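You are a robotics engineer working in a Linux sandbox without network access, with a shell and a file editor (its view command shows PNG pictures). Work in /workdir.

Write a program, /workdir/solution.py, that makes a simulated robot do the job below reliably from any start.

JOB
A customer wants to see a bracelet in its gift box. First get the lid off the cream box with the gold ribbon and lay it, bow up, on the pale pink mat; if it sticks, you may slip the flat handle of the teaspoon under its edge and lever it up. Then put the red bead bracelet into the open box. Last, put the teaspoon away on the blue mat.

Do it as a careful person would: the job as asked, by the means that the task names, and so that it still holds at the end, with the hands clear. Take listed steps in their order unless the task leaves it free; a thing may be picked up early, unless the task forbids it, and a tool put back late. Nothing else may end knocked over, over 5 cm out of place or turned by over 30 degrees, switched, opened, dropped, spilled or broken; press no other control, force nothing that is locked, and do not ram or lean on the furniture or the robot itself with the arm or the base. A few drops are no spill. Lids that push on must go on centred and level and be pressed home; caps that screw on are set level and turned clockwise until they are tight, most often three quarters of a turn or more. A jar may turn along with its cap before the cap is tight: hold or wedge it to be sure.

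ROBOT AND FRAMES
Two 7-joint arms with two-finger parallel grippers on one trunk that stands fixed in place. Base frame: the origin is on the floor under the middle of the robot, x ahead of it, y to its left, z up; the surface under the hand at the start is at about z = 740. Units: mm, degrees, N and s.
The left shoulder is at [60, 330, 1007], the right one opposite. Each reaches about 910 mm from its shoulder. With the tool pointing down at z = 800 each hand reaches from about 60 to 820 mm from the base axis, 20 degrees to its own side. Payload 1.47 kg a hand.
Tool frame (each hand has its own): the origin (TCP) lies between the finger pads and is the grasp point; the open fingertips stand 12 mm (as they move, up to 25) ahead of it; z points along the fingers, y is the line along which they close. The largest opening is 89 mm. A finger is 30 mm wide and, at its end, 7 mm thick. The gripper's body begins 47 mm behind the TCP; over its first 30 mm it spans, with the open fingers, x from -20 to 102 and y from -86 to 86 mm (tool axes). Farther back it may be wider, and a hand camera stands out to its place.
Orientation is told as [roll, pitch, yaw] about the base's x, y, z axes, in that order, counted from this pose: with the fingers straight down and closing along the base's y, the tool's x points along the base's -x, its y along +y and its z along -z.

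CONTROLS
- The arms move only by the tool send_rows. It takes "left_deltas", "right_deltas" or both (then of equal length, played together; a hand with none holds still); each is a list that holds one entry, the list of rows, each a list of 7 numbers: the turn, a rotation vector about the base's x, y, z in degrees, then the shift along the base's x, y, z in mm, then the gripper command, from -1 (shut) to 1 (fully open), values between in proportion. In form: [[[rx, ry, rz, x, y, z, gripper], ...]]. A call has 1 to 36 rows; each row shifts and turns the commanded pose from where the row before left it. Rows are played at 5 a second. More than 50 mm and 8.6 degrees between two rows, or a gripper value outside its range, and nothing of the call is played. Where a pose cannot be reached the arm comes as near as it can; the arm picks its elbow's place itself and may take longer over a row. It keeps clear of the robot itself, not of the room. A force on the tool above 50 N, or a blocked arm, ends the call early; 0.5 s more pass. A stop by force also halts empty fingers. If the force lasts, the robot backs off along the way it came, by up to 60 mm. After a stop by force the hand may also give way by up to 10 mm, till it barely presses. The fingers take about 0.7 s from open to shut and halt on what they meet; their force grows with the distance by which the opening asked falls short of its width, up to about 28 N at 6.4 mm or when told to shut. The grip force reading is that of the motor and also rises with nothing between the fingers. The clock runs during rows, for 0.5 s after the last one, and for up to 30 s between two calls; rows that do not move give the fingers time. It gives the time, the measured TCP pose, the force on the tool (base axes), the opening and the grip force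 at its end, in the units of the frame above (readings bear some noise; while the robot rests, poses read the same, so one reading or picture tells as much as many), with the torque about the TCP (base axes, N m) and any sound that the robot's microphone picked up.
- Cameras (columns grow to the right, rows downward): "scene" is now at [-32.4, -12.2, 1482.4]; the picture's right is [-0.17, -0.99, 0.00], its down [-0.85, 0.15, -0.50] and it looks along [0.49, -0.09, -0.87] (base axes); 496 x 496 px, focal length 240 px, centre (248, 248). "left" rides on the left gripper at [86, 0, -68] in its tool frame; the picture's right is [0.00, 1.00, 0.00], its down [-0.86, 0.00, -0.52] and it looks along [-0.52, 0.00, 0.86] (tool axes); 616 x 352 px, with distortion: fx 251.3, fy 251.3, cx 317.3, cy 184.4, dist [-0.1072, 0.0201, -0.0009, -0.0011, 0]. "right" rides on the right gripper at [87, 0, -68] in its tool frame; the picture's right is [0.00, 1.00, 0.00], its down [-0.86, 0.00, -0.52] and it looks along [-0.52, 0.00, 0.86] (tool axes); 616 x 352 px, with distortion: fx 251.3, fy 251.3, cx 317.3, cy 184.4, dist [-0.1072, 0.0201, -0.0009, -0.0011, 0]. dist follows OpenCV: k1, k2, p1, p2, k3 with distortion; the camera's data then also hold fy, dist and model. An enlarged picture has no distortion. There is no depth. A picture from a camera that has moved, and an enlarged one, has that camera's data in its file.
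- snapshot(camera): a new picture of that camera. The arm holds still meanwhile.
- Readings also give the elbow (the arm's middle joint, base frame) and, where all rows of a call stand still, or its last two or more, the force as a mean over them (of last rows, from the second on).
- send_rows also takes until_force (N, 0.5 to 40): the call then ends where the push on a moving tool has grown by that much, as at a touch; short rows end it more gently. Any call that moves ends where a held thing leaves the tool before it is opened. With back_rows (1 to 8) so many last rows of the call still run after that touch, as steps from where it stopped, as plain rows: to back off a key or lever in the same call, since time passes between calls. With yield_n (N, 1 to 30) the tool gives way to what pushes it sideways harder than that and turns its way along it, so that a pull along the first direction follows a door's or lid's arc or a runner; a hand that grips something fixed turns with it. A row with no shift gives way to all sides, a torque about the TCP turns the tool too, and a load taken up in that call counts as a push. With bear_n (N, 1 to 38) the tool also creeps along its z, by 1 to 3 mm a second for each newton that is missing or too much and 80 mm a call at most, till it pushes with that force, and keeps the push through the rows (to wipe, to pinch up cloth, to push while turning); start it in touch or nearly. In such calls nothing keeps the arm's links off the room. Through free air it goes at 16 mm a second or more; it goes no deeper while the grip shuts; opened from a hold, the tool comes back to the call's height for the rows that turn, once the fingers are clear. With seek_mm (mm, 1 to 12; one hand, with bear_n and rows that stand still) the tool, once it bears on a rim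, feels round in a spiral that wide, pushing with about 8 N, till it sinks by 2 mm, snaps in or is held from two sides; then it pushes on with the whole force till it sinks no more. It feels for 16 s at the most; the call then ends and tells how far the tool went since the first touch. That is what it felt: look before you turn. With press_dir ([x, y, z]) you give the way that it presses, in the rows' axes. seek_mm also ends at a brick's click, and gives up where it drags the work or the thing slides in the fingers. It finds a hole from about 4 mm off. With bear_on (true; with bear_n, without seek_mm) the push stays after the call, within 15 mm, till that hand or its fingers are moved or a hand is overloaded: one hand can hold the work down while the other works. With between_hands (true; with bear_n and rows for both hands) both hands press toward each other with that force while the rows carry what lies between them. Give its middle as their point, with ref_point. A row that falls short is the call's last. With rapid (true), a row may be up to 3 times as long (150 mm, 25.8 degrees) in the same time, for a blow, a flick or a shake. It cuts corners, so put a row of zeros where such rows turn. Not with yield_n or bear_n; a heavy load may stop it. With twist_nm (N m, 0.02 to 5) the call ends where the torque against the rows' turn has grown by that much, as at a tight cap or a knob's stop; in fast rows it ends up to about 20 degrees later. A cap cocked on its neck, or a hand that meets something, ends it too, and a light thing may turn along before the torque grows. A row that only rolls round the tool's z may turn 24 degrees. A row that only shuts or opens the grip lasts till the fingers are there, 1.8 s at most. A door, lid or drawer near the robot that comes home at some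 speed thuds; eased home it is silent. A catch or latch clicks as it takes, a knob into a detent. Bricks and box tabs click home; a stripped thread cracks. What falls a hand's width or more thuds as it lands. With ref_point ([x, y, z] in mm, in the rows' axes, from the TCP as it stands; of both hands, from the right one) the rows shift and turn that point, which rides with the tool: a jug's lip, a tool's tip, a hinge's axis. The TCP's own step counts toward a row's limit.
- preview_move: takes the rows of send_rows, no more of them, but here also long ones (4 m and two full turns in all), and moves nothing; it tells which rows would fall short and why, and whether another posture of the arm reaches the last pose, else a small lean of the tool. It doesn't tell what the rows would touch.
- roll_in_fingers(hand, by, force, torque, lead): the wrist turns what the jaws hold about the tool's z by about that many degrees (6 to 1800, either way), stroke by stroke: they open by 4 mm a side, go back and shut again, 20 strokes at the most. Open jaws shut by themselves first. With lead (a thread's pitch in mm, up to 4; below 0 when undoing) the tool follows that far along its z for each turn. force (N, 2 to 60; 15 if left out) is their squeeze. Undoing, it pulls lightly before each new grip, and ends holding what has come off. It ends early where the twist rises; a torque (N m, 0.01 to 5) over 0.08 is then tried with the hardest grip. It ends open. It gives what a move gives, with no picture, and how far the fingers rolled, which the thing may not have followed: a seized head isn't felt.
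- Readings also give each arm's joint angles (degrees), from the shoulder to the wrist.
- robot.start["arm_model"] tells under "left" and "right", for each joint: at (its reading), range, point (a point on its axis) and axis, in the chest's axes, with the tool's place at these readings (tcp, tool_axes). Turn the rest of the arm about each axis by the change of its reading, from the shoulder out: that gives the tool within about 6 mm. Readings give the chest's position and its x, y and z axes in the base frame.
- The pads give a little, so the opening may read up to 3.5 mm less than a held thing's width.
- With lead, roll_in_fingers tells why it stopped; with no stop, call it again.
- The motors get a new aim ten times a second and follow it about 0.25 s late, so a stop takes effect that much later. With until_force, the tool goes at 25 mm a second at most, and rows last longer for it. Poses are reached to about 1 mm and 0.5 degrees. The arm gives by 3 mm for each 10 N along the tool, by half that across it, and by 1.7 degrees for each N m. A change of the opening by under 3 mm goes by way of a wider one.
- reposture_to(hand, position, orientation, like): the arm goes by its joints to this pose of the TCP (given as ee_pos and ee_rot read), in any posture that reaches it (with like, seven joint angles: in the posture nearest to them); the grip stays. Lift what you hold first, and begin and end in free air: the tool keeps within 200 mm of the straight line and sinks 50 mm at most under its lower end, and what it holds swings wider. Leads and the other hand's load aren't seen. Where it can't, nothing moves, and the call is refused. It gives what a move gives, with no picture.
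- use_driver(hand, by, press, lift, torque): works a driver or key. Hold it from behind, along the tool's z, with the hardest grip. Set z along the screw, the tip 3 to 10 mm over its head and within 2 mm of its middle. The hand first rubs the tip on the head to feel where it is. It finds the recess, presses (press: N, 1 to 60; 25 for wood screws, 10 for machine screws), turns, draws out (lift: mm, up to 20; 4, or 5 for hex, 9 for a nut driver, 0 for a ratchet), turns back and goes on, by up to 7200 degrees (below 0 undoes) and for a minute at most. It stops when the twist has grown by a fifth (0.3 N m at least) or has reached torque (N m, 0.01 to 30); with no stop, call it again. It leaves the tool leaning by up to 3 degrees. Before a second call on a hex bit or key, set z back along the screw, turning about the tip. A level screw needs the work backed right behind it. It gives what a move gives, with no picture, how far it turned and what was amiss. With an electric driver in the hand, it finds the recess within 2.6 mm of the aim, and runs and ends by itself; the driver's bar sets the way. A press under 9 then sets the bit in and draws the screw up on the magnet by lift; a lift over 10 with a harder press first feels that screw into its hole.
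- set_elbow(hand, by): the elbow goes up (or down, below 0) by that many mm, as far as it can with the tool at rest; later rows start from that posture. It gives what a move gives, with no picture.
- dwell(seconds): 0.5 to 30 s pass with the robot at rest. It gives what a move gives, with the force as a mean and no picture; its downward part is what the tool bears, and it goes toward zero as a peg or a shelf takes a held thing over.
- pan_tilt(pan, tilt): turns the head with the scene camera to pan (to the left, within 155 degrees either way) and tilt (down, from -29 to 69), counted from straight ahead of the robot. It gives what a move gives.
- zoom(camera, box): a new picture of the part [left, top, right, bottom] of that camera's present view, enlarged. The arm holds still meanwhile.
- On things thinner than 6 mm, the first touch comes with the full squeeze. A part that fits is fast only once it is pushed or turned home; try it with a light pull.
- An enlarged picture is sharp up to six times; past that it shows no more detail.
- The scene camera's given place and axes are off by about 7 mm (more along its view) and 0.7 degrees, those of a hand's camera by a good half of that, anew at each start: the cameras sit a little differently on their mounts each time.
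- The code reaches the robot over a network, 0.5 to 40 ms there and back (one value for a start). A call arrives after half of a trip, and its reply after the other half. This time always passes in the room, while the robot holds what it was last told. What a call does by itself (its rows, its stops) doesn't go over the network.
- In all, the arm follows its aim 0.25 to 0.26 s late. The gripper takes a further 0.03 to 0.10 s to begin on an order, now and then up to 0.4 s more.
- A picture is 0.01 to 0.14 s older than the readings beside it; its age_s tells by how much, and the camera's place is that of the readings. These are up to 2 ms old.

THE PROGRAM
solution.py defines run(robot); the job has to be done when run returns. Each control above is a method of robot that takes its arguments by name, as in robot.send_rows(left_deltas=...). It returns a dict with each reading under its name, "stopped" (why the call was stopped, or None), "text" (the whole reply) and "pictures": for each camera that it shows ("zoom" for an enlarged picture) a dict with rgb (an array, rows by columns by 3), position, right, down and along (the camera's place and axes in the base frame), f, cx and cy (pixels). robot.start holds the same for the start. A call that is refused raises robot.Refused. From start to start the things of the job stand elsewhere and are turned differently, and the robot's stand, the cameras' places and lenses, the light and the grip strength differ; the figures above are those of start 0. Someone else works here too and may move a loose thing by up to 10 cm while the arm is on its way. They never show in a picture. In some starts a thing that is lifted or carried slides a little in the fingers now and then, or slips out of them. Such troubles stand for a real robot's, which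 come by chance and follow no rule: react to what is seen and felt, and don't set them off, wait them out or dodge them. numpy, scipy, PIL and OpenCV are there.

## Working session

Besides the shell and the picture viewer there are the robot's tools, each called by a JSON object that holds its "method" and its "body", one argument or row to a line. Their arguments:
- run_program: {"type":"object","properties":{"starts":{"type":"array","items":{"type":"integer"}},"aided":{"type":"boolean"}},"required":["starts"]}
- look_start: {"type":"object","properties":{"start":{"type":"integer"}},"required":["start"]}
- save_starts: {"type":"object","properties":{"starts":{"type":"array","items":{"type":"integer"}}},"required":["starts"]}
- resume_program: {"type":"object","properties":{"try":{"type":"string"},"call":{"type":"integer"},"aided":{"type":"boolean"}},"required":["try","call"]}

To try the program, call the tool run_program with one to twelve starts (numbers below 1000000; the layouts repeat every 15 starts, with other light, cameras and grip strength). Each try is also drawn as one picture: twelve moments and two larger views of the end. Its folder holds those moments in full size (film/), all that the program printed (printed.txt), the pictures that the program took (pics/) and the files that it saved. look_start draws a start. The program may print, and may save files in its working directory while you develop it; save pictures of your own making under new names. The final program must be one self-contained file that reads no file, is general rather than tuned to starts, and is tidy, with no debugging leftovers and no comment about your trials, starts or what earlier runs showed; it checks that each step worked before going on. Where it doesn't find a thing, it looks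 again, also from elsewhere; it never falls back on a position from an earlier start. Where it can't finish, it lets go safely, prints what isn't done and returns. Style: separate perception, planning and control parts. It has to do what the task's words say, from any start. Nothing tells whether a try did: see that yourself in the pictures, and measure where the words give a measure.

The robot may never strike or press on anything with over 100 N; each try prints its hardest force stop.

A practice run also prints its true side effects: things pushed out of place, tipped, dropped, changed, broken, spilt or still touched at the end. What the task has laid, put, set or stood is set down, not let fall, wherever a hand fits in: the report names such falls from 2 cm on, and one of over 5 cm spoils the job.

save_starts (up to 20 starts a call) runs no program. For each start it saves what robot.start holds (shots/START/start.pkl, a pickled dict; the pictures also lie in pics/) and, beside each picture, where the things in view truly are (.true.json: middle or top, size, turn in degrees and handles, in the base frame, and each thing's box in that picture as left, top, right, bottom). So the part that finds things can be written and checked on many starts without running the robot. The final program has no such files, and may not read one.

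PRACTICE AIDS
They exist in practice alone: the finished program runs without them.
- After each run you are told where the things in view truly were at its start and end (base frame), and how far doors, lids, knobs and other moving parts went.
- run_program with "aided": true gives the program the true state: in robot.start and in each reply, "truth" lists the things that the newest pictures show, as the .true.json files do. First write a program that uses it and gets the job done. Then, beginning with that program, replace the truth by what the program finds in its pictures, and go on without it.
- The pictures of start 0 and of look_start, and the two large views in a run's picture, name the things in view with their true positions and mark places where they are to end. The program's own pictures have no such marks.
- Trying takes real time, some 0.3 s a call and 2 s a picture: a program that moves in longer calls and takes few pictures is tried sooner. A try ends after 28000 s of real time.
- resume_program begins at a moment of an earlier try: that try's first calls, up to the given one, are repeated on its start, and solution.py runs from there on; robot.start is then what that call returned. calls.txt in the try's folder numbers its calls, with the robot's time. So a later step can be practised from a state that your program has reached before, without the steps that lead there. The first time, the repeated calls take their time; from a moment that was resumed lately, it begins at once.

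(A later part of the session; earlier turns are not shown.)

View /workdir/pics/m.png

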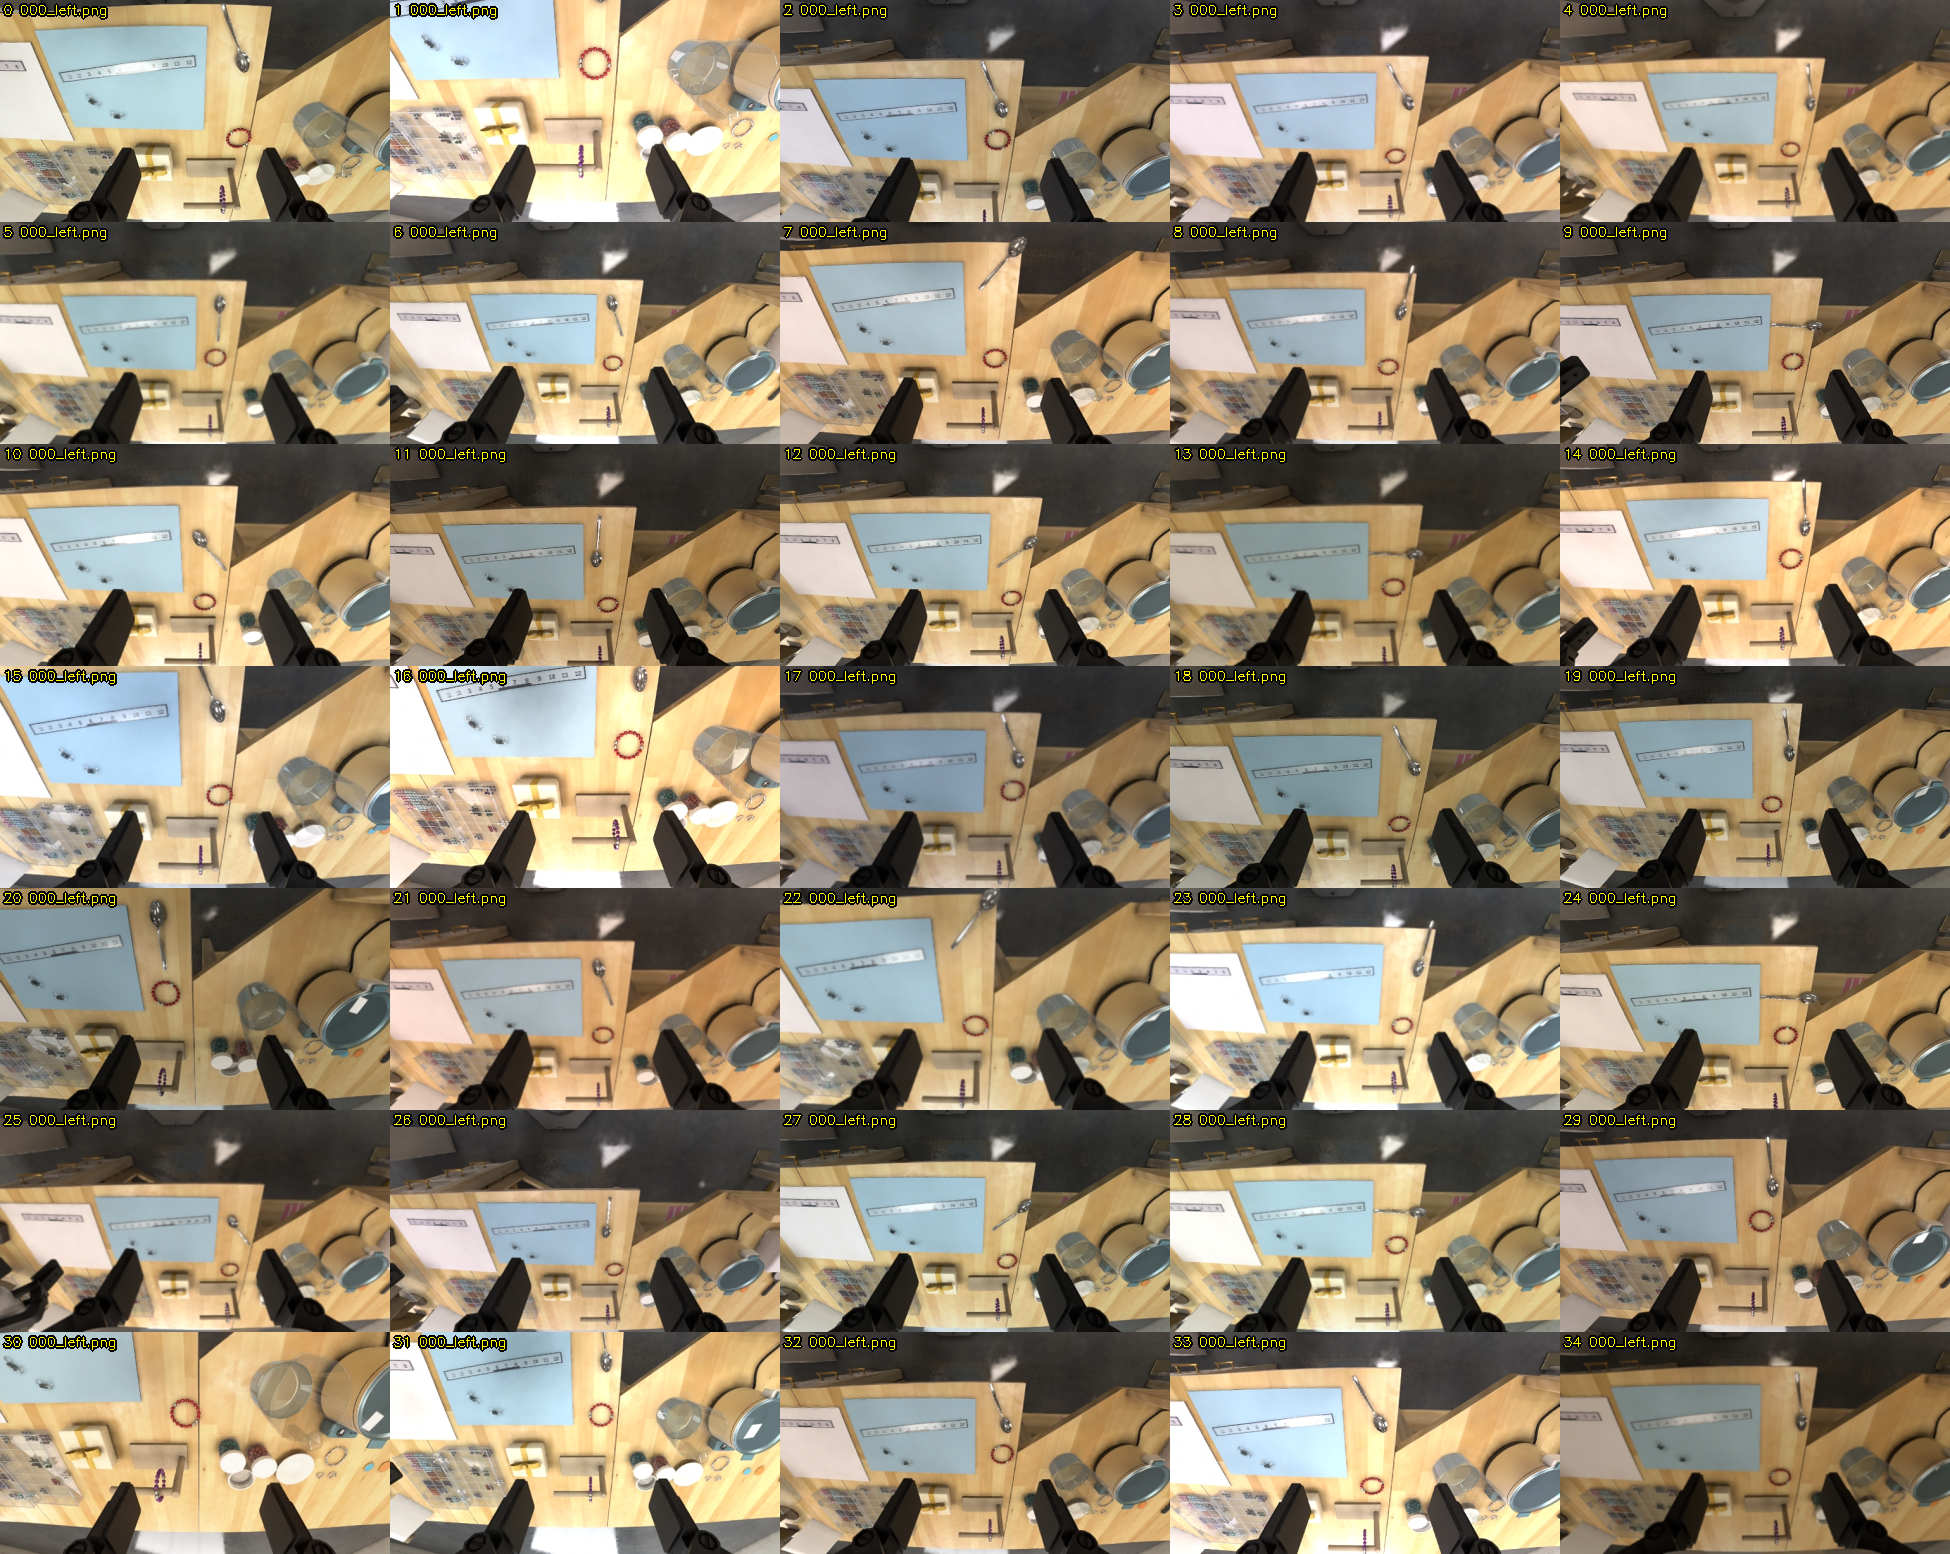

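View /workdir/pics/m2.png

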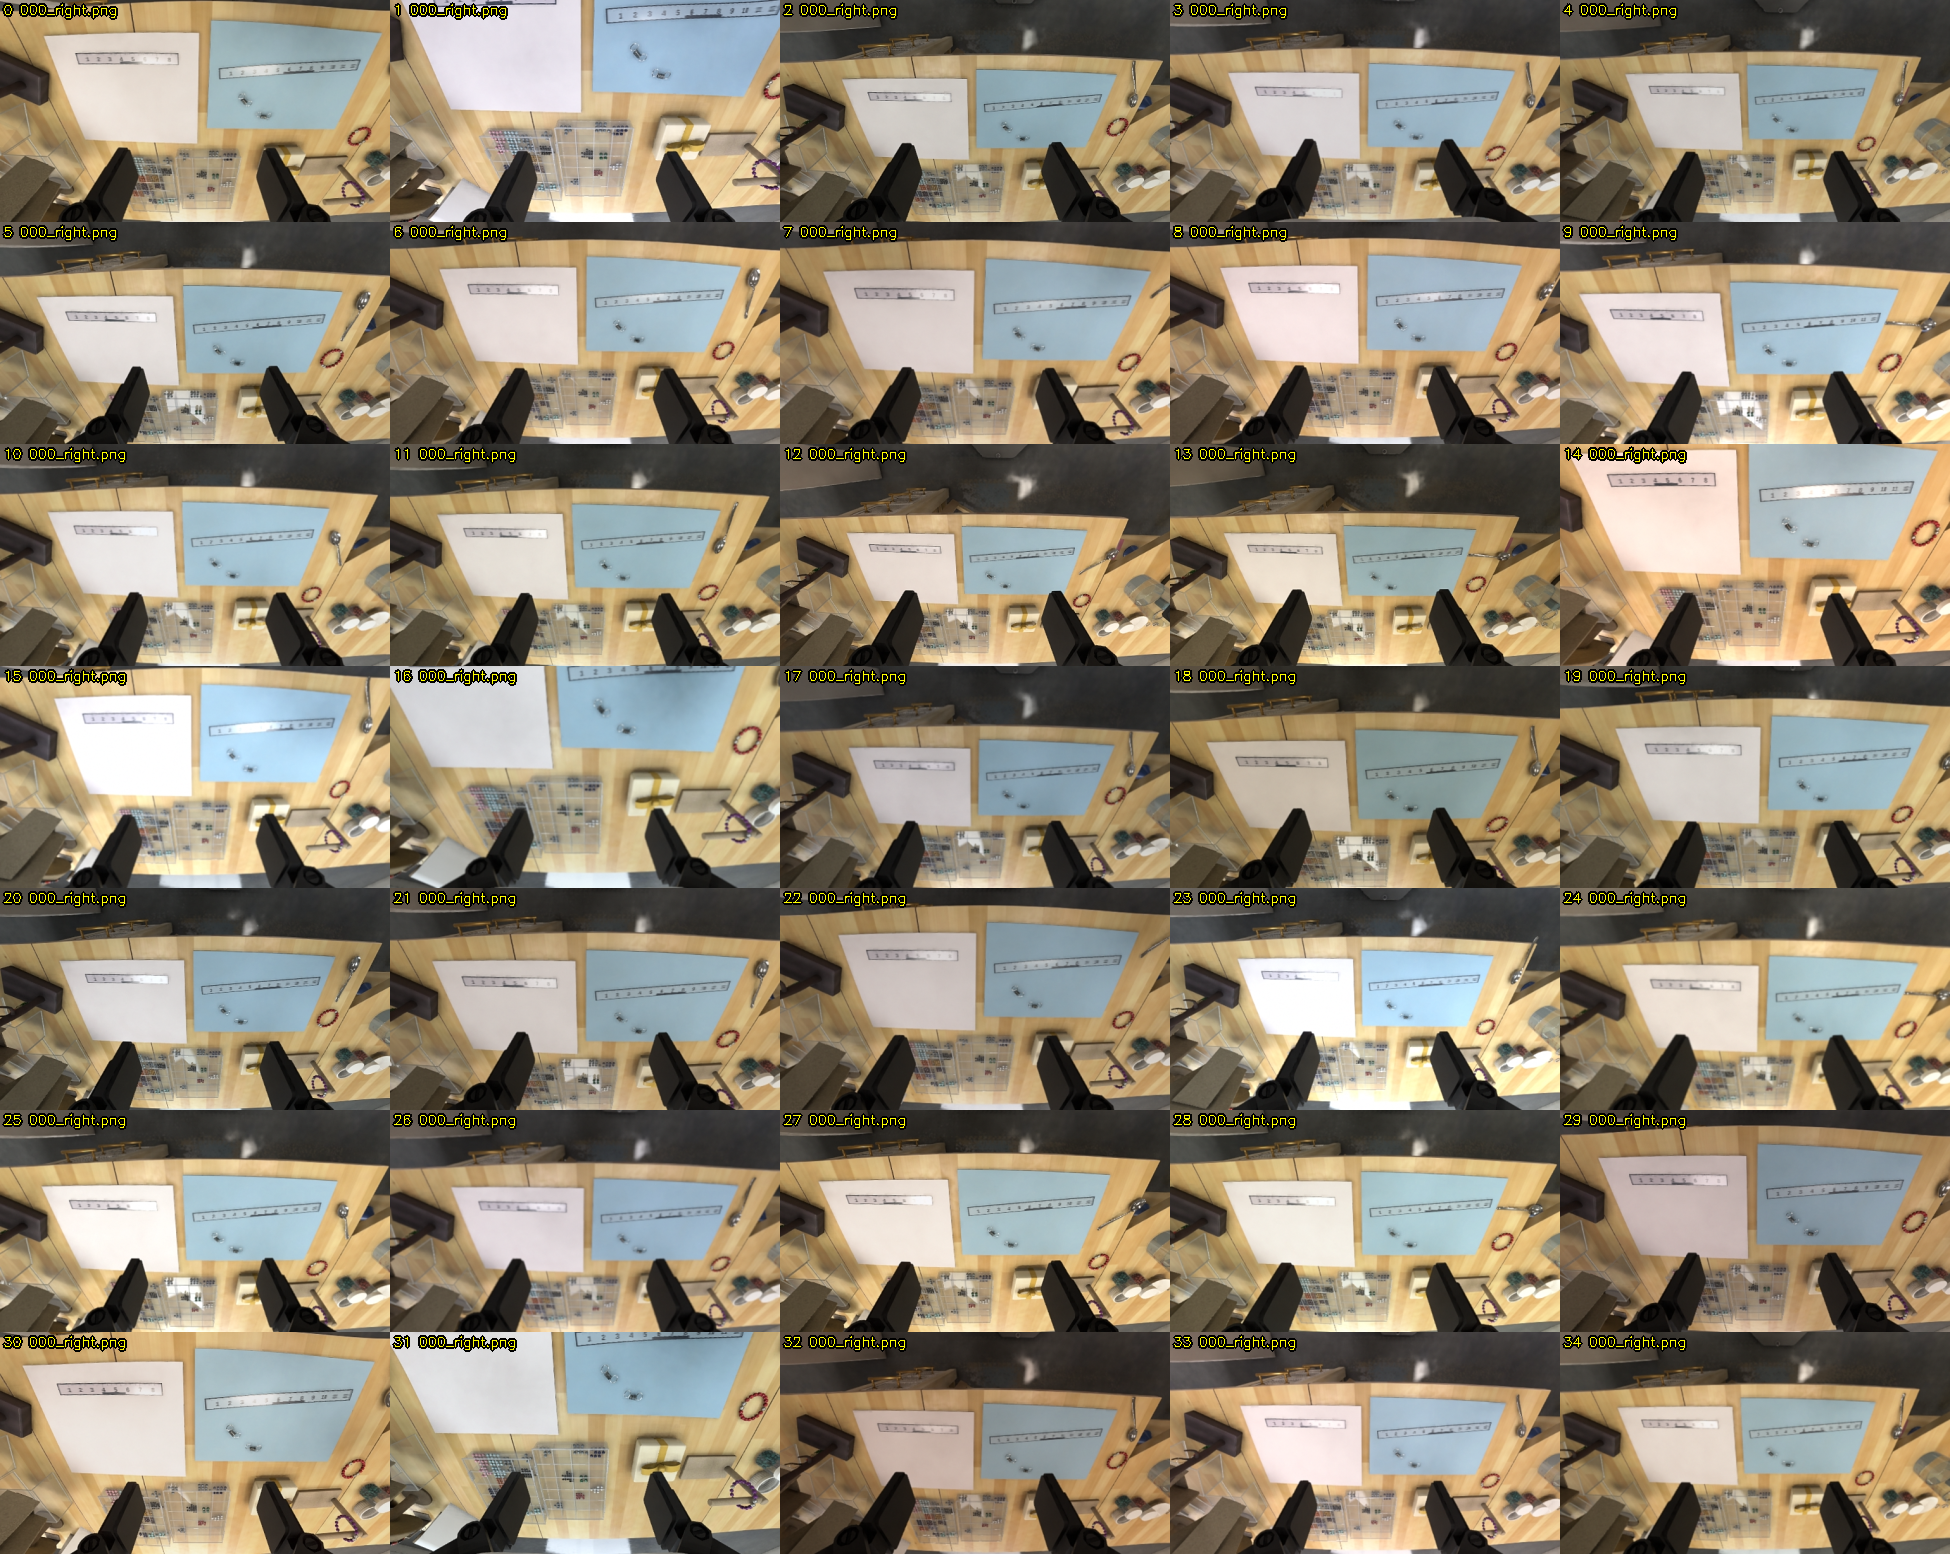

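```bash
cd /workdir; ls; cat devlib.py; cat exp.py; cat layouts.txt | head -80; cat mont.py last.sh reach.py
```

```text
counter
devlib.py
exp.py
last.sh
layouts.txt
mont.py
pics
reach.py
runs
shots
solution.py
start0
import numpy as np, cv2, pickle, time
from scipy.spatial.transform import Rotation as Rot
np.set_printoptions(precision=1,suppress=True,linewidth=160)
R0=np.diag([-1.,1.,-1.])
def rpy(r,p,y): return Rot.from_euler('xyz',[r,p,y],degrees=True).as_matrix()@R0
def to_rpy(R): return Rot.from_matrix(R@R0).as_euler('xyz',degrees=True)
def proj(p,X):
    d=np.array(X,float)-p['position']
    x,y=d@p['right']/(d@p['along']), d@p['down']/(d@p['along'])
    if 'dist' in p:
        k=p['dist'];r2=x*x+y*y;s=1+k[0]*r2+k[1]*r2*r2;x,y=x*s,y*s
    return p['cx']+p['f']*x,p['cy']+p['f']*y
class Dev:
    def __init__(s,robot):
        s.robot=robot;s.r=robot.start;s.cams=dict(robot.start.get('pictures') or {});s.truth={}
        s.g={h:np.clip(robot.start[h+'_grip_width']/44.5-1,-1,1) for h in('left','right')}
        for h in s.g:
            if s.g[h]>0.95:s.g[h]=1.
            if robot.start[h+'_grip_force']>8:s.g[h]=-1.
        s.note(robot.start)
    def note(s,r):
        for t in r.get('truth') or []: s.truth[t['name']]=t
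        if 'left_ee_pos' in r: s.r=r
        return r
    def pos(s,h): return np.array(s.r[h+'_ee_pos'],float)
    def R(s,h): return rpy(*s.r[h+'_ee_rot'])
    def F(s,h): return np.array(s.r[h+'_force'],float)
    def show(s,h,tag=''):
        r=s.r
        extra=[l for l in r['text'].split('\n') if not l.startswith(('t:','left_','right_','chest','head','left joints','right joints'))]
        print(tag,h,'t',r['t'],r[h+'_ee_pos'],r[h+'_ee_rot'],'F',r[h+'_force'],'M',r[h+'_moment'],'w',r[h+'_grip_width'],'gf',r[h+'_grip_force'],'q',np.round(r[h+'_joint angles']),[e[:110] for e in extra])
    def rows(s,h,p=None,R=None,g=None,step=40,rstep=8,rv=None,hold=0):
        p0=s.pos(h);d=np.zeros(3) if p is None else np.array(p,float)-p0
        if rv is None: rv=np.zeros(3) if R is None else np.degrees(Rot.from_matrix(R@s.R(h).T).as_rotvec())
        rv=np.array(rv,float)
        if g is not None: s.g[h]=g
        n=max(1,int(np.ceil(max(np.linalg.norm(d)/step,np.linalg.norm(rv)/rstep))))
        return [[*map(float,rv/n),*map(float,d/n),float(s.g[h])]]*n+[[0,0,0,0,0,0,float(s.g[h])]]*hold
    def move(s,h,p=None,R=None,g=None,step=40,rstep=8,rv=None,hold=0,tag='',**kw):
        rows=s.rows(h,p,R,g,step,rstep,rv,hold)
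        for i in range(0,len(rows),36):
            r=s.note(s.robot.send_rows(**{h+'_deltas':[rows[i:i+36]]},**kw))
            if r['stopped']:break
        s.show(h,tag);return r
    def rel(s,h,d,**kw): return s.move(h,s.pos(h)+d,**kw)
    def grip(s,h,w,**kw): return s.move(h,g=-1 if w<=0 else min(1,w/44.5-1),**kw)
    def snap(s,c):
        r=s.note(s.robot.snapshot(camera=c));s.cams[c]=r['pictures'][c];return s.cams[c]
    def campose(s,c):
        if c=='scene':return s.cams['scene'] if 'scene' in s.cams else s.snap('scene')
        R=s.R(c)
        return dict(position=s.pos(c)+R@[86.5,0,-68],right=R@[0,1,0],down=R@[-.856,0,-.517],along=R@[-.517,0,.856],f=251.3,cx=317.3,cy=184.4)
    def zoom(s,c,X,w):
        u,v=proj(s.campose(c),X)
        W,H=(496,496) if c=='scene' else (616,352)
        h=w*H/W
        u=np.clip(u,w,W-w);v=np.clip(v,h,H-h)
        r=s.note(s.robot.zoom(camera=c,box=[int(u-w),int(v-h),int(u+w),int(v+h)]))
        return r['pictures']['zoom']
    def T(s,*names):
        for n in names:
            t=s.truth.get(n);print('   TRUE',n,t and (t['centre'],t['yaw'],t['tilt'],t['foot_top_z']))
class Kin:
    def __init__(s,start,h):
        m=start['arm_model'][h]
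        s.q0=np.array(m['at']);s.rng=np.array(m['range']);s.pt=np.array(m['point']);s.ax=np.array(m['axis'])
        s.ax/=np.linalg.norm(s.ax,axis=1)[:,None]
        s.tcp=np.array(m['tcp']);s.R=np.array(m['tool_axes']).T;s.c=np.array(start['chest position'])
    def fk(s,q,full=False):
        R=np.eye(3);t=np.zeros(3);P=[];A=[]
        for i in range(7):
            P.append(R@s.pt[i]+t+s.c);A.append(R@s.ax[i])
            Ri=cv2.Rodrigues(s.ax[i]*np.radians(q[i]-s.q0[i]))[0]
            t=t+R@(s.pt[i]-Ri@s.pt[i]);R=R@Ri
        out=(R@s.tcp+t+s.c,R@s.R)
        return out+(np.array(P),np.array(A)) if full else out
    def ik(s,p,R,q,it=60,margin=3):
        q=np.array(q,float)
        for _ in range(it):
            pp,RR,P,A=s.fk(q,True)
            e=np.r_[p-pp,300*cv2.Rodrigues(R@RR.T)[0].ravel()]
            if np.linalg.norm(e)<0.3:break
            J=np.vstack([np.cross(A,pp-P).T,300*A.T])
            dq=np.degrees(J.T@np.linalg.solve(J@J.T+400*np.eye(6),e))
            dq*=min(1,10/np.abs(dq).max())
            q=np.clip(q+dq,s.rng[:,0]+margin,s.rng[:,1]-margin)
        return q,np.linalg.norm(e)
def tip(w): return np.interp(w,[0,15,30,45,60,75,89],[24.4,25.1,24.8,23.5,21.1,17.2,12.2])
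def frame(az,al,be,sgn=1):
    c=np.array([np.cos(np.radians(az)),np.sin(np.radians(az)),0]);n=np.array([-c[1],c[0],0]);Z=np.array([0,0,1.])
    a,b=np.radians([al,be])
    z=np.cos(b)*(np.sin(a)*c-np.cos(a)*Z)+np.sin(b)*n
    y=sgn*(np.cos(a)*c+np.sin(a)*Z)
    return np.array([np.cross(y,z),y,z]).T,c
def counter():
    import os
    try:
        n=int(open('/workdir/counter').read());open('/workdir/counter','w').write(str(n+1));return n
    except Exception as e:
        print('no counter',e,os.getcwd());return 0
def run(robot):
    d=Dev(robot)
    B=np.array(d.truth['box lid']['centre'])
    psi,be=15,38
    d.move('right',[300,-420,1080],rpy(0,0,0))
    R,c=frame(8+psi,0,-be,-1);z=R[:,2];f=np.array([z[0],z[1],0]);f/=np.linalg.norm(f)
    T=np.array([B[0],B[1],786+15*np.sin(np.radians(be))])+9*f
    P=T-25*z
    d.move('left',[B[0]-200,B[1]+60,980],rv=[0,0,100],g=48/44.5-1)
    d.move('left',P+[-50,0,110],R)
    d.move('left',P+[0,0,50],R);d.zoom('left',B,150);d.zoom('scene',B+[0,70,50],42)
    d.move('left',P,R,step=8);d.move('left',P,R,step=8);d.zoom('left',B,150);d.zoom('scene',B+[0,70,50],42)
    d.grip('left',26);d.grip('left',0)
    def see():
        d.zoom('left',d.pos('left'),200);d.T('box lid','gift box')
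        t=d.truth['box lid'];print('   REL',d.R('left').T@(t['centre']-d.pos('left')),t['tilt'])
    see()
    d.rel('left',[0,0,40],step=5);see()
    d.rel('left',[-125,0,0],step=20);see()
    P1=d.pos('left')
    for i in range(2):
        d.move('left',[B[0]-195,B[1]-290,830],frame(40,0,-be,-1)[0],step=25,rstep=5);see()
        if i==0: d.snap('scene')
        d.move('left',P1,R,step=25,rstep=5);see()
== 0 [-9.9, 60.0] [423.8, 185.9, 1017.6] [426.2, -180.3, 1013.5] [ -32.4  -12.2 1482.4] 239.7
    bead spoon [363.0, 256.0, 747.0] [140.0, 29.0, 14.0] 24.0 0 [740.0, 754.0] [[345.0, 248.0, 747.0]]
    blue bead mat [458.0, 18.0, 742.0] [360.0, 245.0, 4.0] 89.0 0 [740.0, 744.0] 
    box lid [690.0, 50.0, 782.0] [109.0, 109.0, 52.0] 90.0 0 [756.0, 808.0] 
    bracelet arm [730.0, 220.0, 810.0] [150.0, 80.0, 140.0] 90.0 0 [740.0, 880.0] 
    far bead box lid [779.0, -160.0, 778.0] None None None None [[849.0, -249.0, 776.0]]
    gift box [690.0, 50.0, 761.0] [101.0, 101.0, 42.0] 90.0 0 [740.0, 782.0] 
    long ruler [420.0, 18.0, 745.0] [319.0, 24.0, 2.0] 95.0 0 [744.0, 746.0] 
    measuring jug [560.0, 490.0, 812.0] [173.0, 120.0, 145.0] 30.0 0 [740.0, 885.0] [[629.0, 530.0, 820.0]]
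    pink bead mat [488.0, -348.0, 742.0] [325.0, 275.0, 4.0] 89.0 0 [740.0, 744.0] 
    purple bracelet [730.0, 245.0, 852.0] [9.0, 76.0, 74.0] 90.0 0 [815.0, 889.0] 
    red stock bracelet [612.0, 294.0, 744.0] [78.0, 78.0, 13.0] 85.0 0 [738.0, 751.0] 
    short ruler [400.0, -335.0, 745.0] [222.0, 24.0, 2.0] 88.0 0 [744.0, 746.0] 
    spring bead stopper [496.0, -77.0, 749.0] [36.0, 16.0, 10.0] 45.0 0 [744.0, 754.0] 
    spring bead stopper [537.0, -24.0, 749.0] [36.0, 16.0, 10.0] 80.0 0 [744.0, 754.0] 
    teal bead jar [700.0, 400.0, 776.0] [56.0, 56.0, 72.0] 90.0 0 [740.0, 812.0] 
    teal jar cap [700.0, 400.0, 809.0] [57.0, 57.0, 11.0] 90.0 0 [804.0, 815.0] 
== 1 [-6.8, 55.7] [463.9, 264.8, 1014.6] [433.9, -160.7, 996.8] [ -26.6   -8.9 1487.9] 190.2
    bead spoon [270.0, 277.0, 747.0] [140.0, 29.0, 14.0] 7.0 0 [740.0, 754.0] [[251.0, 275.0, 747.0]]
    blue bead mat [358.0, 18.0, 742.0] [360.0, 245.0, 4.0] 89.0 0 [740.0, 744.0] 
    box lid [590.0, 50.0, 782.0] [109.0, 109.0, 52.0] 90.0 0 [756.0, 808.0] 
    bracelet arm [630.0, 220.0, 810.0] [150.0, 80.0, 140.0] 90.0 0 [740.0, 880.0] 
    coral jar cap [615.0, 475.0, 809.0] [57.0, 57.0, 11.0] 90.0 0 [804.0, 815.0] 
    far bead box lid [679.0, -160.0, 778.0] None None None None [[749.0, -249.0, 776.0]]
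    gift box [590.0, 50.0, 761.0] [101.0, 101.0, 42.0] 90.0 0 [740.0, 782.0] 
    long ruler [320.0, 18.0, 745.0] [319.0, 24.0, 2.0] 95.0 0 [744.0, 746.0] 
    measuring jug [460.0, 490.0, 812.0] [173.0, 120.0, 145.0] 30.0 0 [740.0, 885.0] [[529.0, 530.0, 820.0]]
    pink bead mat [388.0, -348.0, 742.0] [325.0, 275.0, 4.0] 89.0 0 [740.0, 744.0] 
    purple bracelet [630.0, 245.0, 852.0] [9.0, 76.0, 74.0] 90.0 0 [815.0, 889.0] 
    red stock bracelet [453.0, 275.0, 744.0] [78.0, 78.0, 13.0] -56.0 0 [738.0, 751.0] 
    spring bead stopper [396.0, -77.0, 749.0] [36.0, 16.0, 10.0] 45.0 0 [744.0, 754.0] 
    spring bead stopper [437.0, -24.0, 749.0] [36.0, 16.0, 10.0] 80.0 0 [744.0, 754.0] 
    teal bead jar [600.0, 400.0, 776.0] [56.0, 56.0, 72.0] 90.0 0 [740.0, 812.0] 
    teal jar cap [600.0, 400.0, 809.0] [57.0, 57.0, 11.0] 90.0 0 [804.0, 815.0] 
== 2 [-6.1, 41.8] [424.7, 184.4, 1009.3] [417.8, -199.0, 1049.0] [ -12.6   -9.6 1508.3] 198.5
    bead spoon [466.0, 212.0, 747.0] [140.0, 29.0, 14.0] 23.0 0 [740.0, 754.0] [[448.0, 205.0, 747.0]]
    blue bead mat [558.0, -32.0, 742.0] [360.0, 245.0, 4.0] 89.0 0 [740.0, 744.0] 
    box lid [790.0, 0.0, 782.0] [109.0, 109.0, 52.0] 90.0 0 [756.0, 808.0] 
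    gift box [790.0, 0.0, 761.0] [101.0, 101.0, 42.0] 90.0 0 [740.0, 782.0] 
    long ruler [520.0, -31.0, 745.0] [319.0, 24.0, 2.0] 95.0 0 [744.0, 746.0] 
    measuring jug [660.0, 440.0, 812.0] [173.0, 120.0, 145.0] 30.0 0 [740.0, 885.0] [[729.0, 480.0, 820.0]]
    pink bead mat [588.0, -398.0, 742.0] [325.0, 275.0, 4.0] 89.0 0 [740.0, 744.0] 
    purple bracelet [830.0, 195.0, 852.0] [9.0, 76.0, 74.0] 90.0 0 [815.0, 889.0] 
    red stock bracelet [605.0, 228.0, 744.0] [78.0, 78.0, 13.0] -107.0 0 [738.0, 751.0] 
    short ruler [500.0, -385.0, 745.0] [222.0, 24.0, 2.0] 88.0 0 [744.0, 746.0] 
    spring bead stopper [596.0, -127.0, 749.0] [36.0, 16.0, 10.0] 45.0 0 [744.0, 754.0] 
    spring bead stopper [637.0, -74.0, 749.0] [36.0, 16.0, 10.0] 80.0 0 [744.0, 754.0] 
== 3 [-5.9, 52.8] [423.6, 186.4, 1051.7] [438.3, -149.0, 1029.8] [ -23.2   -8.2 1491.9] 194.7
    bead spoon [476.0, 260.0, 747.0] [140.0, 29.0, 14.0] 29.0 0 [740.0, 754.0] [[459.0, 251.0, 747.0]]
    blue bead mat [558.0, 18.0, 742.0] [360.0, 245.0, 4.0] 89.0 0 [740.0, 744.0] 
    box lid [790.0, 50.0, 782.0] [109.0, 109.0, 52.0] 90.0 0 [756.0, 808.0] 
    gift box [790.0, 50.0, 761.0] [101.0, 101.0, 42.0] 90.0 0 [740.0, 782.0] 
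    long ruler [520.0, 19.0, 745.0] [319.0, 24.0, 2.0] 95.0 0 [744.0, 746.0] 
    measuring jug [660.0, 490.0, 812.0] [173.0, 120.0, 145.0] 30.0 0 [740.0, 885.0] [[729.0, 530.0, 820.0]]
    pink bead mat [588.0, -348.0, 742.0] [325.0, 275.0, 4.0] 89.0 0 [740.0, 744.0] 
    red stock bracelet [716.0, 266.0, 744.0] [78.0, 78.0, 13.0] -22.0 0 [738.0, 751.0] 
    short ruler [500.0, -335.0, 745.0] [222.0, 24.0, 2.0] 88.0 0 [744.0, 746.0] 
    spring bead stopper [596.0, -77.0, 749.0] [36.0, 16.0, 10.0] 45.0 0 [744.0, 754.0] 
    spring bead stopper [637.0, -24.0, 749.0] [36.0, 16.0, 10.0] 80.0 0 [744.0, 754.0] 
== 4 [-10.2, 53.5] [357.0, 160.5, 1091.3] [372.5, -120.9, 1093.9] [ -24.8  -13.9 1491. ] 189.5
    bead spoon [430.0, 291.0, 747.0] [140.0, 29.0, 14.0] 10.0 0 [740.0, 754.0] [[411.0, 288.0, 747.0]]
    blue bead mat [508.0, 18.0, 742.0] [360.0, 245.0, 4.0] 89.0 0 [740.0, 744.0] 
    box lid [740.0, 50.0, 782.0] [109.0, 109.0, 52.0] 90.0 0 [756.0, 808.0] 
    gift box [740.0, 50.0, 761.0] [101.0, 101.0, 42.0] 90.0 0 [740.0, 782.0] 
    long ruler [470.0, 18.0, 745.0] [319.0, 24.0, 2.0] 95.0 0 [744.0, 746.0] 
    pink bead mat [538.0, -348.0, 742.0] [325.0, 275.0, 4.0] 89.0 0 [740.0, 744.0] 
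    red stock bracelet [659.0, 259.0, 744.0] [78.0, 78.0, 13.0] -85.0 0 [738.0, 751.0] 
    short ruler [450.0, -335.0, 745.0] [222.0, 24.0, 2.0] 88.0 0 [744.0, 746.0] 
    spring bead stopper [546.0, -77.0, 749.0] [36.0, 16.0, 10.0] 45.0 0 [744.0, 754.0] 
    spring bead stopper [587.0, -24.0, 749.0] [36.0, 16.0, 10.0] 80.0 0 [744.0, 754.0] 
== 5 [-14.9, 53.8] [412.2, 210.8, 1069.9] [446.9, -119.8, 1003.5] [ -26.5  -20.  1490.5] 185.3
    bead spoon [503.0, 260.0, 747.0] [140.0, 29.0, 14.0] -178.0 0 [740.0, 754.0] [[522.0, 261.0, 747.0]]
    blue bead mat [558.0, 18.0, 742.0] [360.0, 245.0, 4.0] 89.0 0 [740.0, 744.0] 
    box lid [790.0, 50.0, 782.0] [109.0, 109.0, 52.0] 90.0 0 [756.0, 808.0] 
    gift box [790.0, 50.0, 761.0] [101.0, 101.0, 42.0] 90.0 0 [740.0, 782.0] 
    long ruler [520.0, 18.0, 745.0] [319.0, 24.0, 2.0] 95.0 0 [744.0, 746.0] 
    measuring jug [660.0, 490.0, 812.0] [173.0, 120.0, 145.0] 30.0 0 [740.0, 885.0] [[730.0, 530.0, 820.0]]
    pink bead mat [588.0, -348.0, 742.0] [325.0, 275.0, 4.0] 88.0 0 [740.0, 744.0] 
    red stock bracelet [632.0, 258.0, 744.0] [78.0, 78.0, 13.0] 6.0 0 [738.0, 751.0] 
    short ruler [500.0, -336.0, 745.0] [222.0, 24.0, 2.0] 88.0 0 [744.0, 746.0] 
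import sys,cv2,numpy as np,os
def mont(files,out,cols=3,w=None):
    ims=[cv2.imread(f) for f in files]
    if w: ims=[cv2.resize(i,(w,int(i.shape[0]*w/i.shape[1])),interpolation=cv2.INTER_AREA if w<i.shape[1] else cv2.INTER_CUBIC) for i in ims]
    H=max(i.shape[0] for i in ims);W=max(i.shape[1] for i in ims)
    rows=(len(ims)+cols-1)//cols
    M=np.zeros((H*rows,W*cols,3),np.uint8)
    for k,(i,f) in enumerate(zip(ims,files)):
        i=i.copy(); p=f.split('/')
        lab=(p[-3] if len(p)>2 else '')+' '+p[-1]
        cv2.putText(i,lab,(3,14),0,0.45,(0,0,0),3);cv2.putText(i,lab,(3,14),0,0.45,(0,255,255),1)
        M[k//cols*H:k//cols*H+i.shape[0],k%cols*W:k%cols*W+i.shape[1]]=i
    cv2.imwrite(out,M)
if __name__=='__main__':
    mont(sys.argv[4:],sys.argv[1],int(sys.argv[2]),int(sys.argv[3]) or None)
#!/bin/bash
# usage: last.sh n cols width  -> prints printed.txt of last n runs, montage of zooms
cd /workdir
R=$(ls -d runs/*|tail -$1)
for P in $R; do echo "=== $P"; cut -c1-${4:-150} $P/printed.txt; done
F=""; for P in $R; do F="$F $(ls $P/pics/*zoom.png 2>/dev/null)"; done
python3 mont.py pics/m.png $2 $3 $F
from devlib import *
def need(h,p,z):
    S=np.array([60,330 if h=='left' else -330,1007.])
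    v=p-246.8*z-S;a=v@z;rho=np.linalg.norm(v-a*z)
    return np.hypot(rho-76,a)
for B in [(690,50),(740,50),(740,100),(790,0),(790,50),(790,100),(760,0)]:
  for h in ['left','right']:
    print(B,h)
    sg=1 if h=='left' else -1
    for psi in (0,10,20):
        row=[]
        for be in (0,20,30,40,50,60):
            R,c=frame(8+sg*psi,0,-sg*be);z=R[:,2]
            t=np.array([*B,787+15*np.sin(np.radians(be))])
            row.append(max(need(h,t-25*z+[0,0,dz],z) for dz in(0,40)))
        print('  psi',psi,np.round(row))
```

```bash
cd /workdir; grep -E "==|bead spoon|red stock|gift box" layouts.txt | cut -c1-140; ls pics | head -50; ls runs
```

```text
== 0 [-9.9, 60.0] [423.8, 185.9, 1017.6] [426.2, -180.3, 1013.5] [ -32.4  -12.2 1482.4] 239.7
    bead spoon [363.0, 256.0, 747.0] [140.0, 29.0, 14.0] 24.0 0 [740.0, 754.0] [[345.0, 248.0, 747.0]]
    gift box [690.0, 50.0, 761.0] [101.0, 101.0, 42.0] 90.0 0 [740.0, 782.0] 
    red stock bracelet [612.0, 294.0, 744.0] [78.0, 78.0, 13.0] 85.0 0 [738.0, 751.0] 
== 1 [-6.8, 55.7] [463.9, 264.8, 1014.6] [433.9, -160.7, 996.8] [ -26.6   -8.9 1487.9] 190.2
    bead spoon [270.0, 277.0, 747.0] [140.0, 29.0, 14.0] 7.0 0 [740.0, 754.0] [[251.0, 275.0, 747.0]]
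    gift box [590.0, 50.0, 761.0] [101.0, 101.0, 42.0] 90.0 0 [740.0, 782.0] 
    red stock bracelet [453.0, 275.0, 744.0] [78.0, 78.0, 13.0] -56.0 0 [738.0, 751.0] 
== 2 [-6.1, 41.8] [424.7, 184.4, 1009.3] [417.8, -199.0, 1049.0] [ -12.6   -9.6 1508.3] 198.5
    bead spoon [466.0, 212.0, 747.0] [140.0, 29.0, 14.0] 23.0 0 [740.0, 754.0] [[448.0, 205.0, 747.0]]
    gift box [790.0, 0.0, 761.0] [101.0, 101.0, 42.0] 90.0 0 [740.0, 782.0] 
    red stock bracelet [605.0, 228.0, 744.0] [78.0, 78.0, 13.0] -107.0 0 [738.0, 751.0] 
== 3 [-5.9, 52.8] [423.6, 186.4, 1051.7] [438.3, -149.0, 1029.8] [ -23.2   -8.2 1491.9] 194.7
    bead spoon [476.0, 260.0, 747.0] [140.0, 29.0, 14.0] 29.0 0 [740.0, 754.0] [[459.0, 251.0, 747.0]]
    gift box [790.0, 50.0, 761.0] [101.0, 101.0, 42.0] 90.0 0 [740.0, 782.0] 
    red stock bracelet [716.0, 266.0, 744.0] [78.0, 78.0, 13.0] -22.0 0 [738.0, 751.0] 
== 4 [-10.2, 53.5] [357.0, 160.5, 1091.3] [372.5, -120.9, 1093.9] [ -24.8  -13.9 1491. ] 189.5
    bead spoon [430.0, 291.0, 747.0] [140.0, 29.0, 14.0] 10.0 0 [740.0, 754.0] [[411.0, 288.0, 747.0]]
    gift box [740.0, 50.0, 761.0] [101.0, 101.0, 42.0] 90.0 0 [740.0, 782.0] 
    red stock bracelet [659.0, 259.0, 744.0] [78.0, 78.0, 13.0] -85.0 0 [738.0, 751.0] 
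== 5 [-14.9, 53.8] [412.2, 210.8, 1069.9] [446.9, -119.8, 1003.5] [ -26.5  -20.  1490.5] 185.3
    bead spoon [503.0, 260.0, 747.0] [140.0, 29.0, 14.0] -178.0 0 [740.0, 754.0] [[522.0, 261.0, 747.0]]
    gift box [790.0, 50.0, 761.0] [101.0, 101.0, 42.0] 90.0 0 [740.0, 782.0] 
    red stock bracelet [632.0, 258.0, 744.0] [78.0, 78.0, 13.0] 6.0 0 [738.0, 751.0] 
== 6 [-6.1, 41.0] [402.6, 228.6, 1102.7] [495.2, -97.3, 1046.7] [ -12.1   -9.7 1509.5] 242.3
    bead spoon [505.0, 307.0, 747.0] [140.0, 29.0, 14.0] -160.0 0 [740.0, 754.0] [[523.0, 314.0, 747.0]]
    gift box [790.0, 100.0, 761.0] [101.0, 101.0, 42.0] 90.0 0 [740.0, 782.0] 
    red stock bracelet [680.0, 310.0, 744.0] [78.0, 78.0, 13.0] 90.0 0 [738.0, 751.0] 
== 7 [-1.7, 54.1] [448.3, 287.9, 1041.4] [446.9, -120.4, 1006.5] [ -24.2   -2.4 1490.1] 240.0
    bead spoon [394.0, 329.0, 747.0] [140.0, 29.0, 14.0] 140.0 0 [740.0, 754.0] [[409.0, 317.0, 747.0]]
    gift box [740.0, 100.0, 761.0] [101.0, 101.0, 42.0] 90.0 0 [740.0, 782.0] 
    red stock bracelet [645.0, 329.0, 744.0] [78.0, 78.0, 13.0] 101.0 0 [738.0, 751.0] 
== 8 [-0.8, 43.0] [381.4, 262.1, 1063.1] [451.2, -103.4, 1042.1] [-1.3200e+01 -1.2000e+00  1.5063e+03] 206.8
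    bead spoon [400.0, 350.0, 747.0] [140.0, 29.0, 14.0] -10.0 0 [740.0, 754.0] [[381.0, 353.0, 747.0]]
    gift box [740.0, 100.0, 761.0] [101.0, 101.0, 42.0] 90.0 0 [740.0, 782.0] 
    red stock bracelet [639.0, 322.0, 744.0] [78.0, 78.0, 13.0] -81.0 0 [738.0, 751.0] 
== 9 [-4.1, 54.5] [425.9, 180.5, 1050.7] [452.0, -98.8, 1001.0] [ -24.8   -5.5 1489.6] 212.0
    bead spoon [520.0, 270.0, 747.0] [140.0, 29.0, 14.0] 90.0 0 [740.0, 754.0] [[520.0, 251.0, 747.0]]
    gift box [790.0, 50.0, 761.0] [101.0, 101.0, 42.0] 90.0 0 [740.0, 782.0] 
    red stock bracelet [647.0, 272.0, 744.0] [78.0, 78.0, 13.0] 36.0 0 [738.0, 751.0] 
== 10 [-5.2, 41.7] [446.9, 243.5, 1023.8] [449.1, -111.1, 1050.6] [ -12.5   -8.1 1508.3] 220.1
    bead spoon [552.0, 272.0, 747.0] [140.0, 29.0, 14.0] -143.0 0 [740.0, 754.0] [[567.0, 284.0, 747.0]]
    gift box [790.0, 50.0, 761.0] [101.0, 101.0, 42.0] 90.0 0 [740.0, 782.0] 
    red stock bracelet [724.0, 258.0, 744.0] [78.0, 78.0, 13.0] -96.0 0 [738.0, 751.0] 
== 11 [-10.6, 48.0] [410.3, 214.0, 1030.9] [449.1, -111.7, 1042.6] [ -19.2  -15.5 1498.7] 221.5
    bead spoon [486.0, 234.0, 747.0] [140.0, 29.0, 14.0] -4.0 0 [740.0, 754.0] [[467.0, 235.0, 747.0]]
    gift box [790.0, 50.0, 761.0] [101.0, 101.0, 42.0] 90.0 0 [740.0, 782.0] 
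    red stock bracelet [707.0, 272.0, 744.0] [78.0, 78.0, 13.0] -25.0 0 [738.0, 751.0] 
== 12 [-12.3, 50.7] [427.3, 177.2, 1055.0] [377.1, -105.6, 1092.6] [ -22.4  -17.4 1494.8] 194.3
    bead spoon [546.0, 274.0, 747.0] [140.0, 29.0, 14.0] 134.0 0 [740.0, 754.0] [[560.0, 260.0, 747.0]]
    gift box [790.0, 50.0, 761.0] [101.0, 101.0, 42.0] 90.0 0 [740.0, 782.0] 
    red stock bracelet [720.0, 280.0, 744.0] [78.0, 78.0, 13.0] -109.0 0 [738.0, 751.0] 
== 13 [-2.8, 44.8] [414.9, 205.4, 1028.7] [380.8, -91.6, 1069.8] [ -14.8   -4.3 1503.6] 193.8
    bead spoon [520.0, 270.0, 747.0] [140.0, 29.0, 14.0] 90.0 0 [740.0, 754.0] [[520.0, 251.0, 747.0]]
    gift box [790.0, 50.0, 761.0] [101.0, 101.0, 42.0] 90.0 0 [740.0, 782.0] 
    red stock bracelet [635.0, 271.0, 744.0] [78.0, 78.0, 13.0] -76.0 0 [738.0, 751.0] 
== 14 [-9.4, 62.7] [403.3, 227.4, 1067.0] [520.1, -87.5, 1009.2] [ -34.   -11.3 1475.9] 192.2
    bead spoon [413.0, 338.0, 747.0] [140.0, 29.0, 14.0] 7.0 0 [740.0, 754.0] [[394.0, 336.0, 747.0]]
    gift box [740.0, 100.0, 761.0] [101.0, 101.0, 42.0] 90.0 0 [740.0, 782.0] 
    red stock bracelet [557.0, 317.0, 744.0] [78.0, 78.0, 13.0] 147.0 0 [738.0, 751.0] 
all_scene.png
m.png
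m2.png
002_start1
003_start0
004_start0
005_start1
006_start1
007_start1
008_start16
008_start31
008_start46
009_start16
010_start2
010_start3
010_start6
010_start7
011_start16
011_start2
011_start3
011_start7
```

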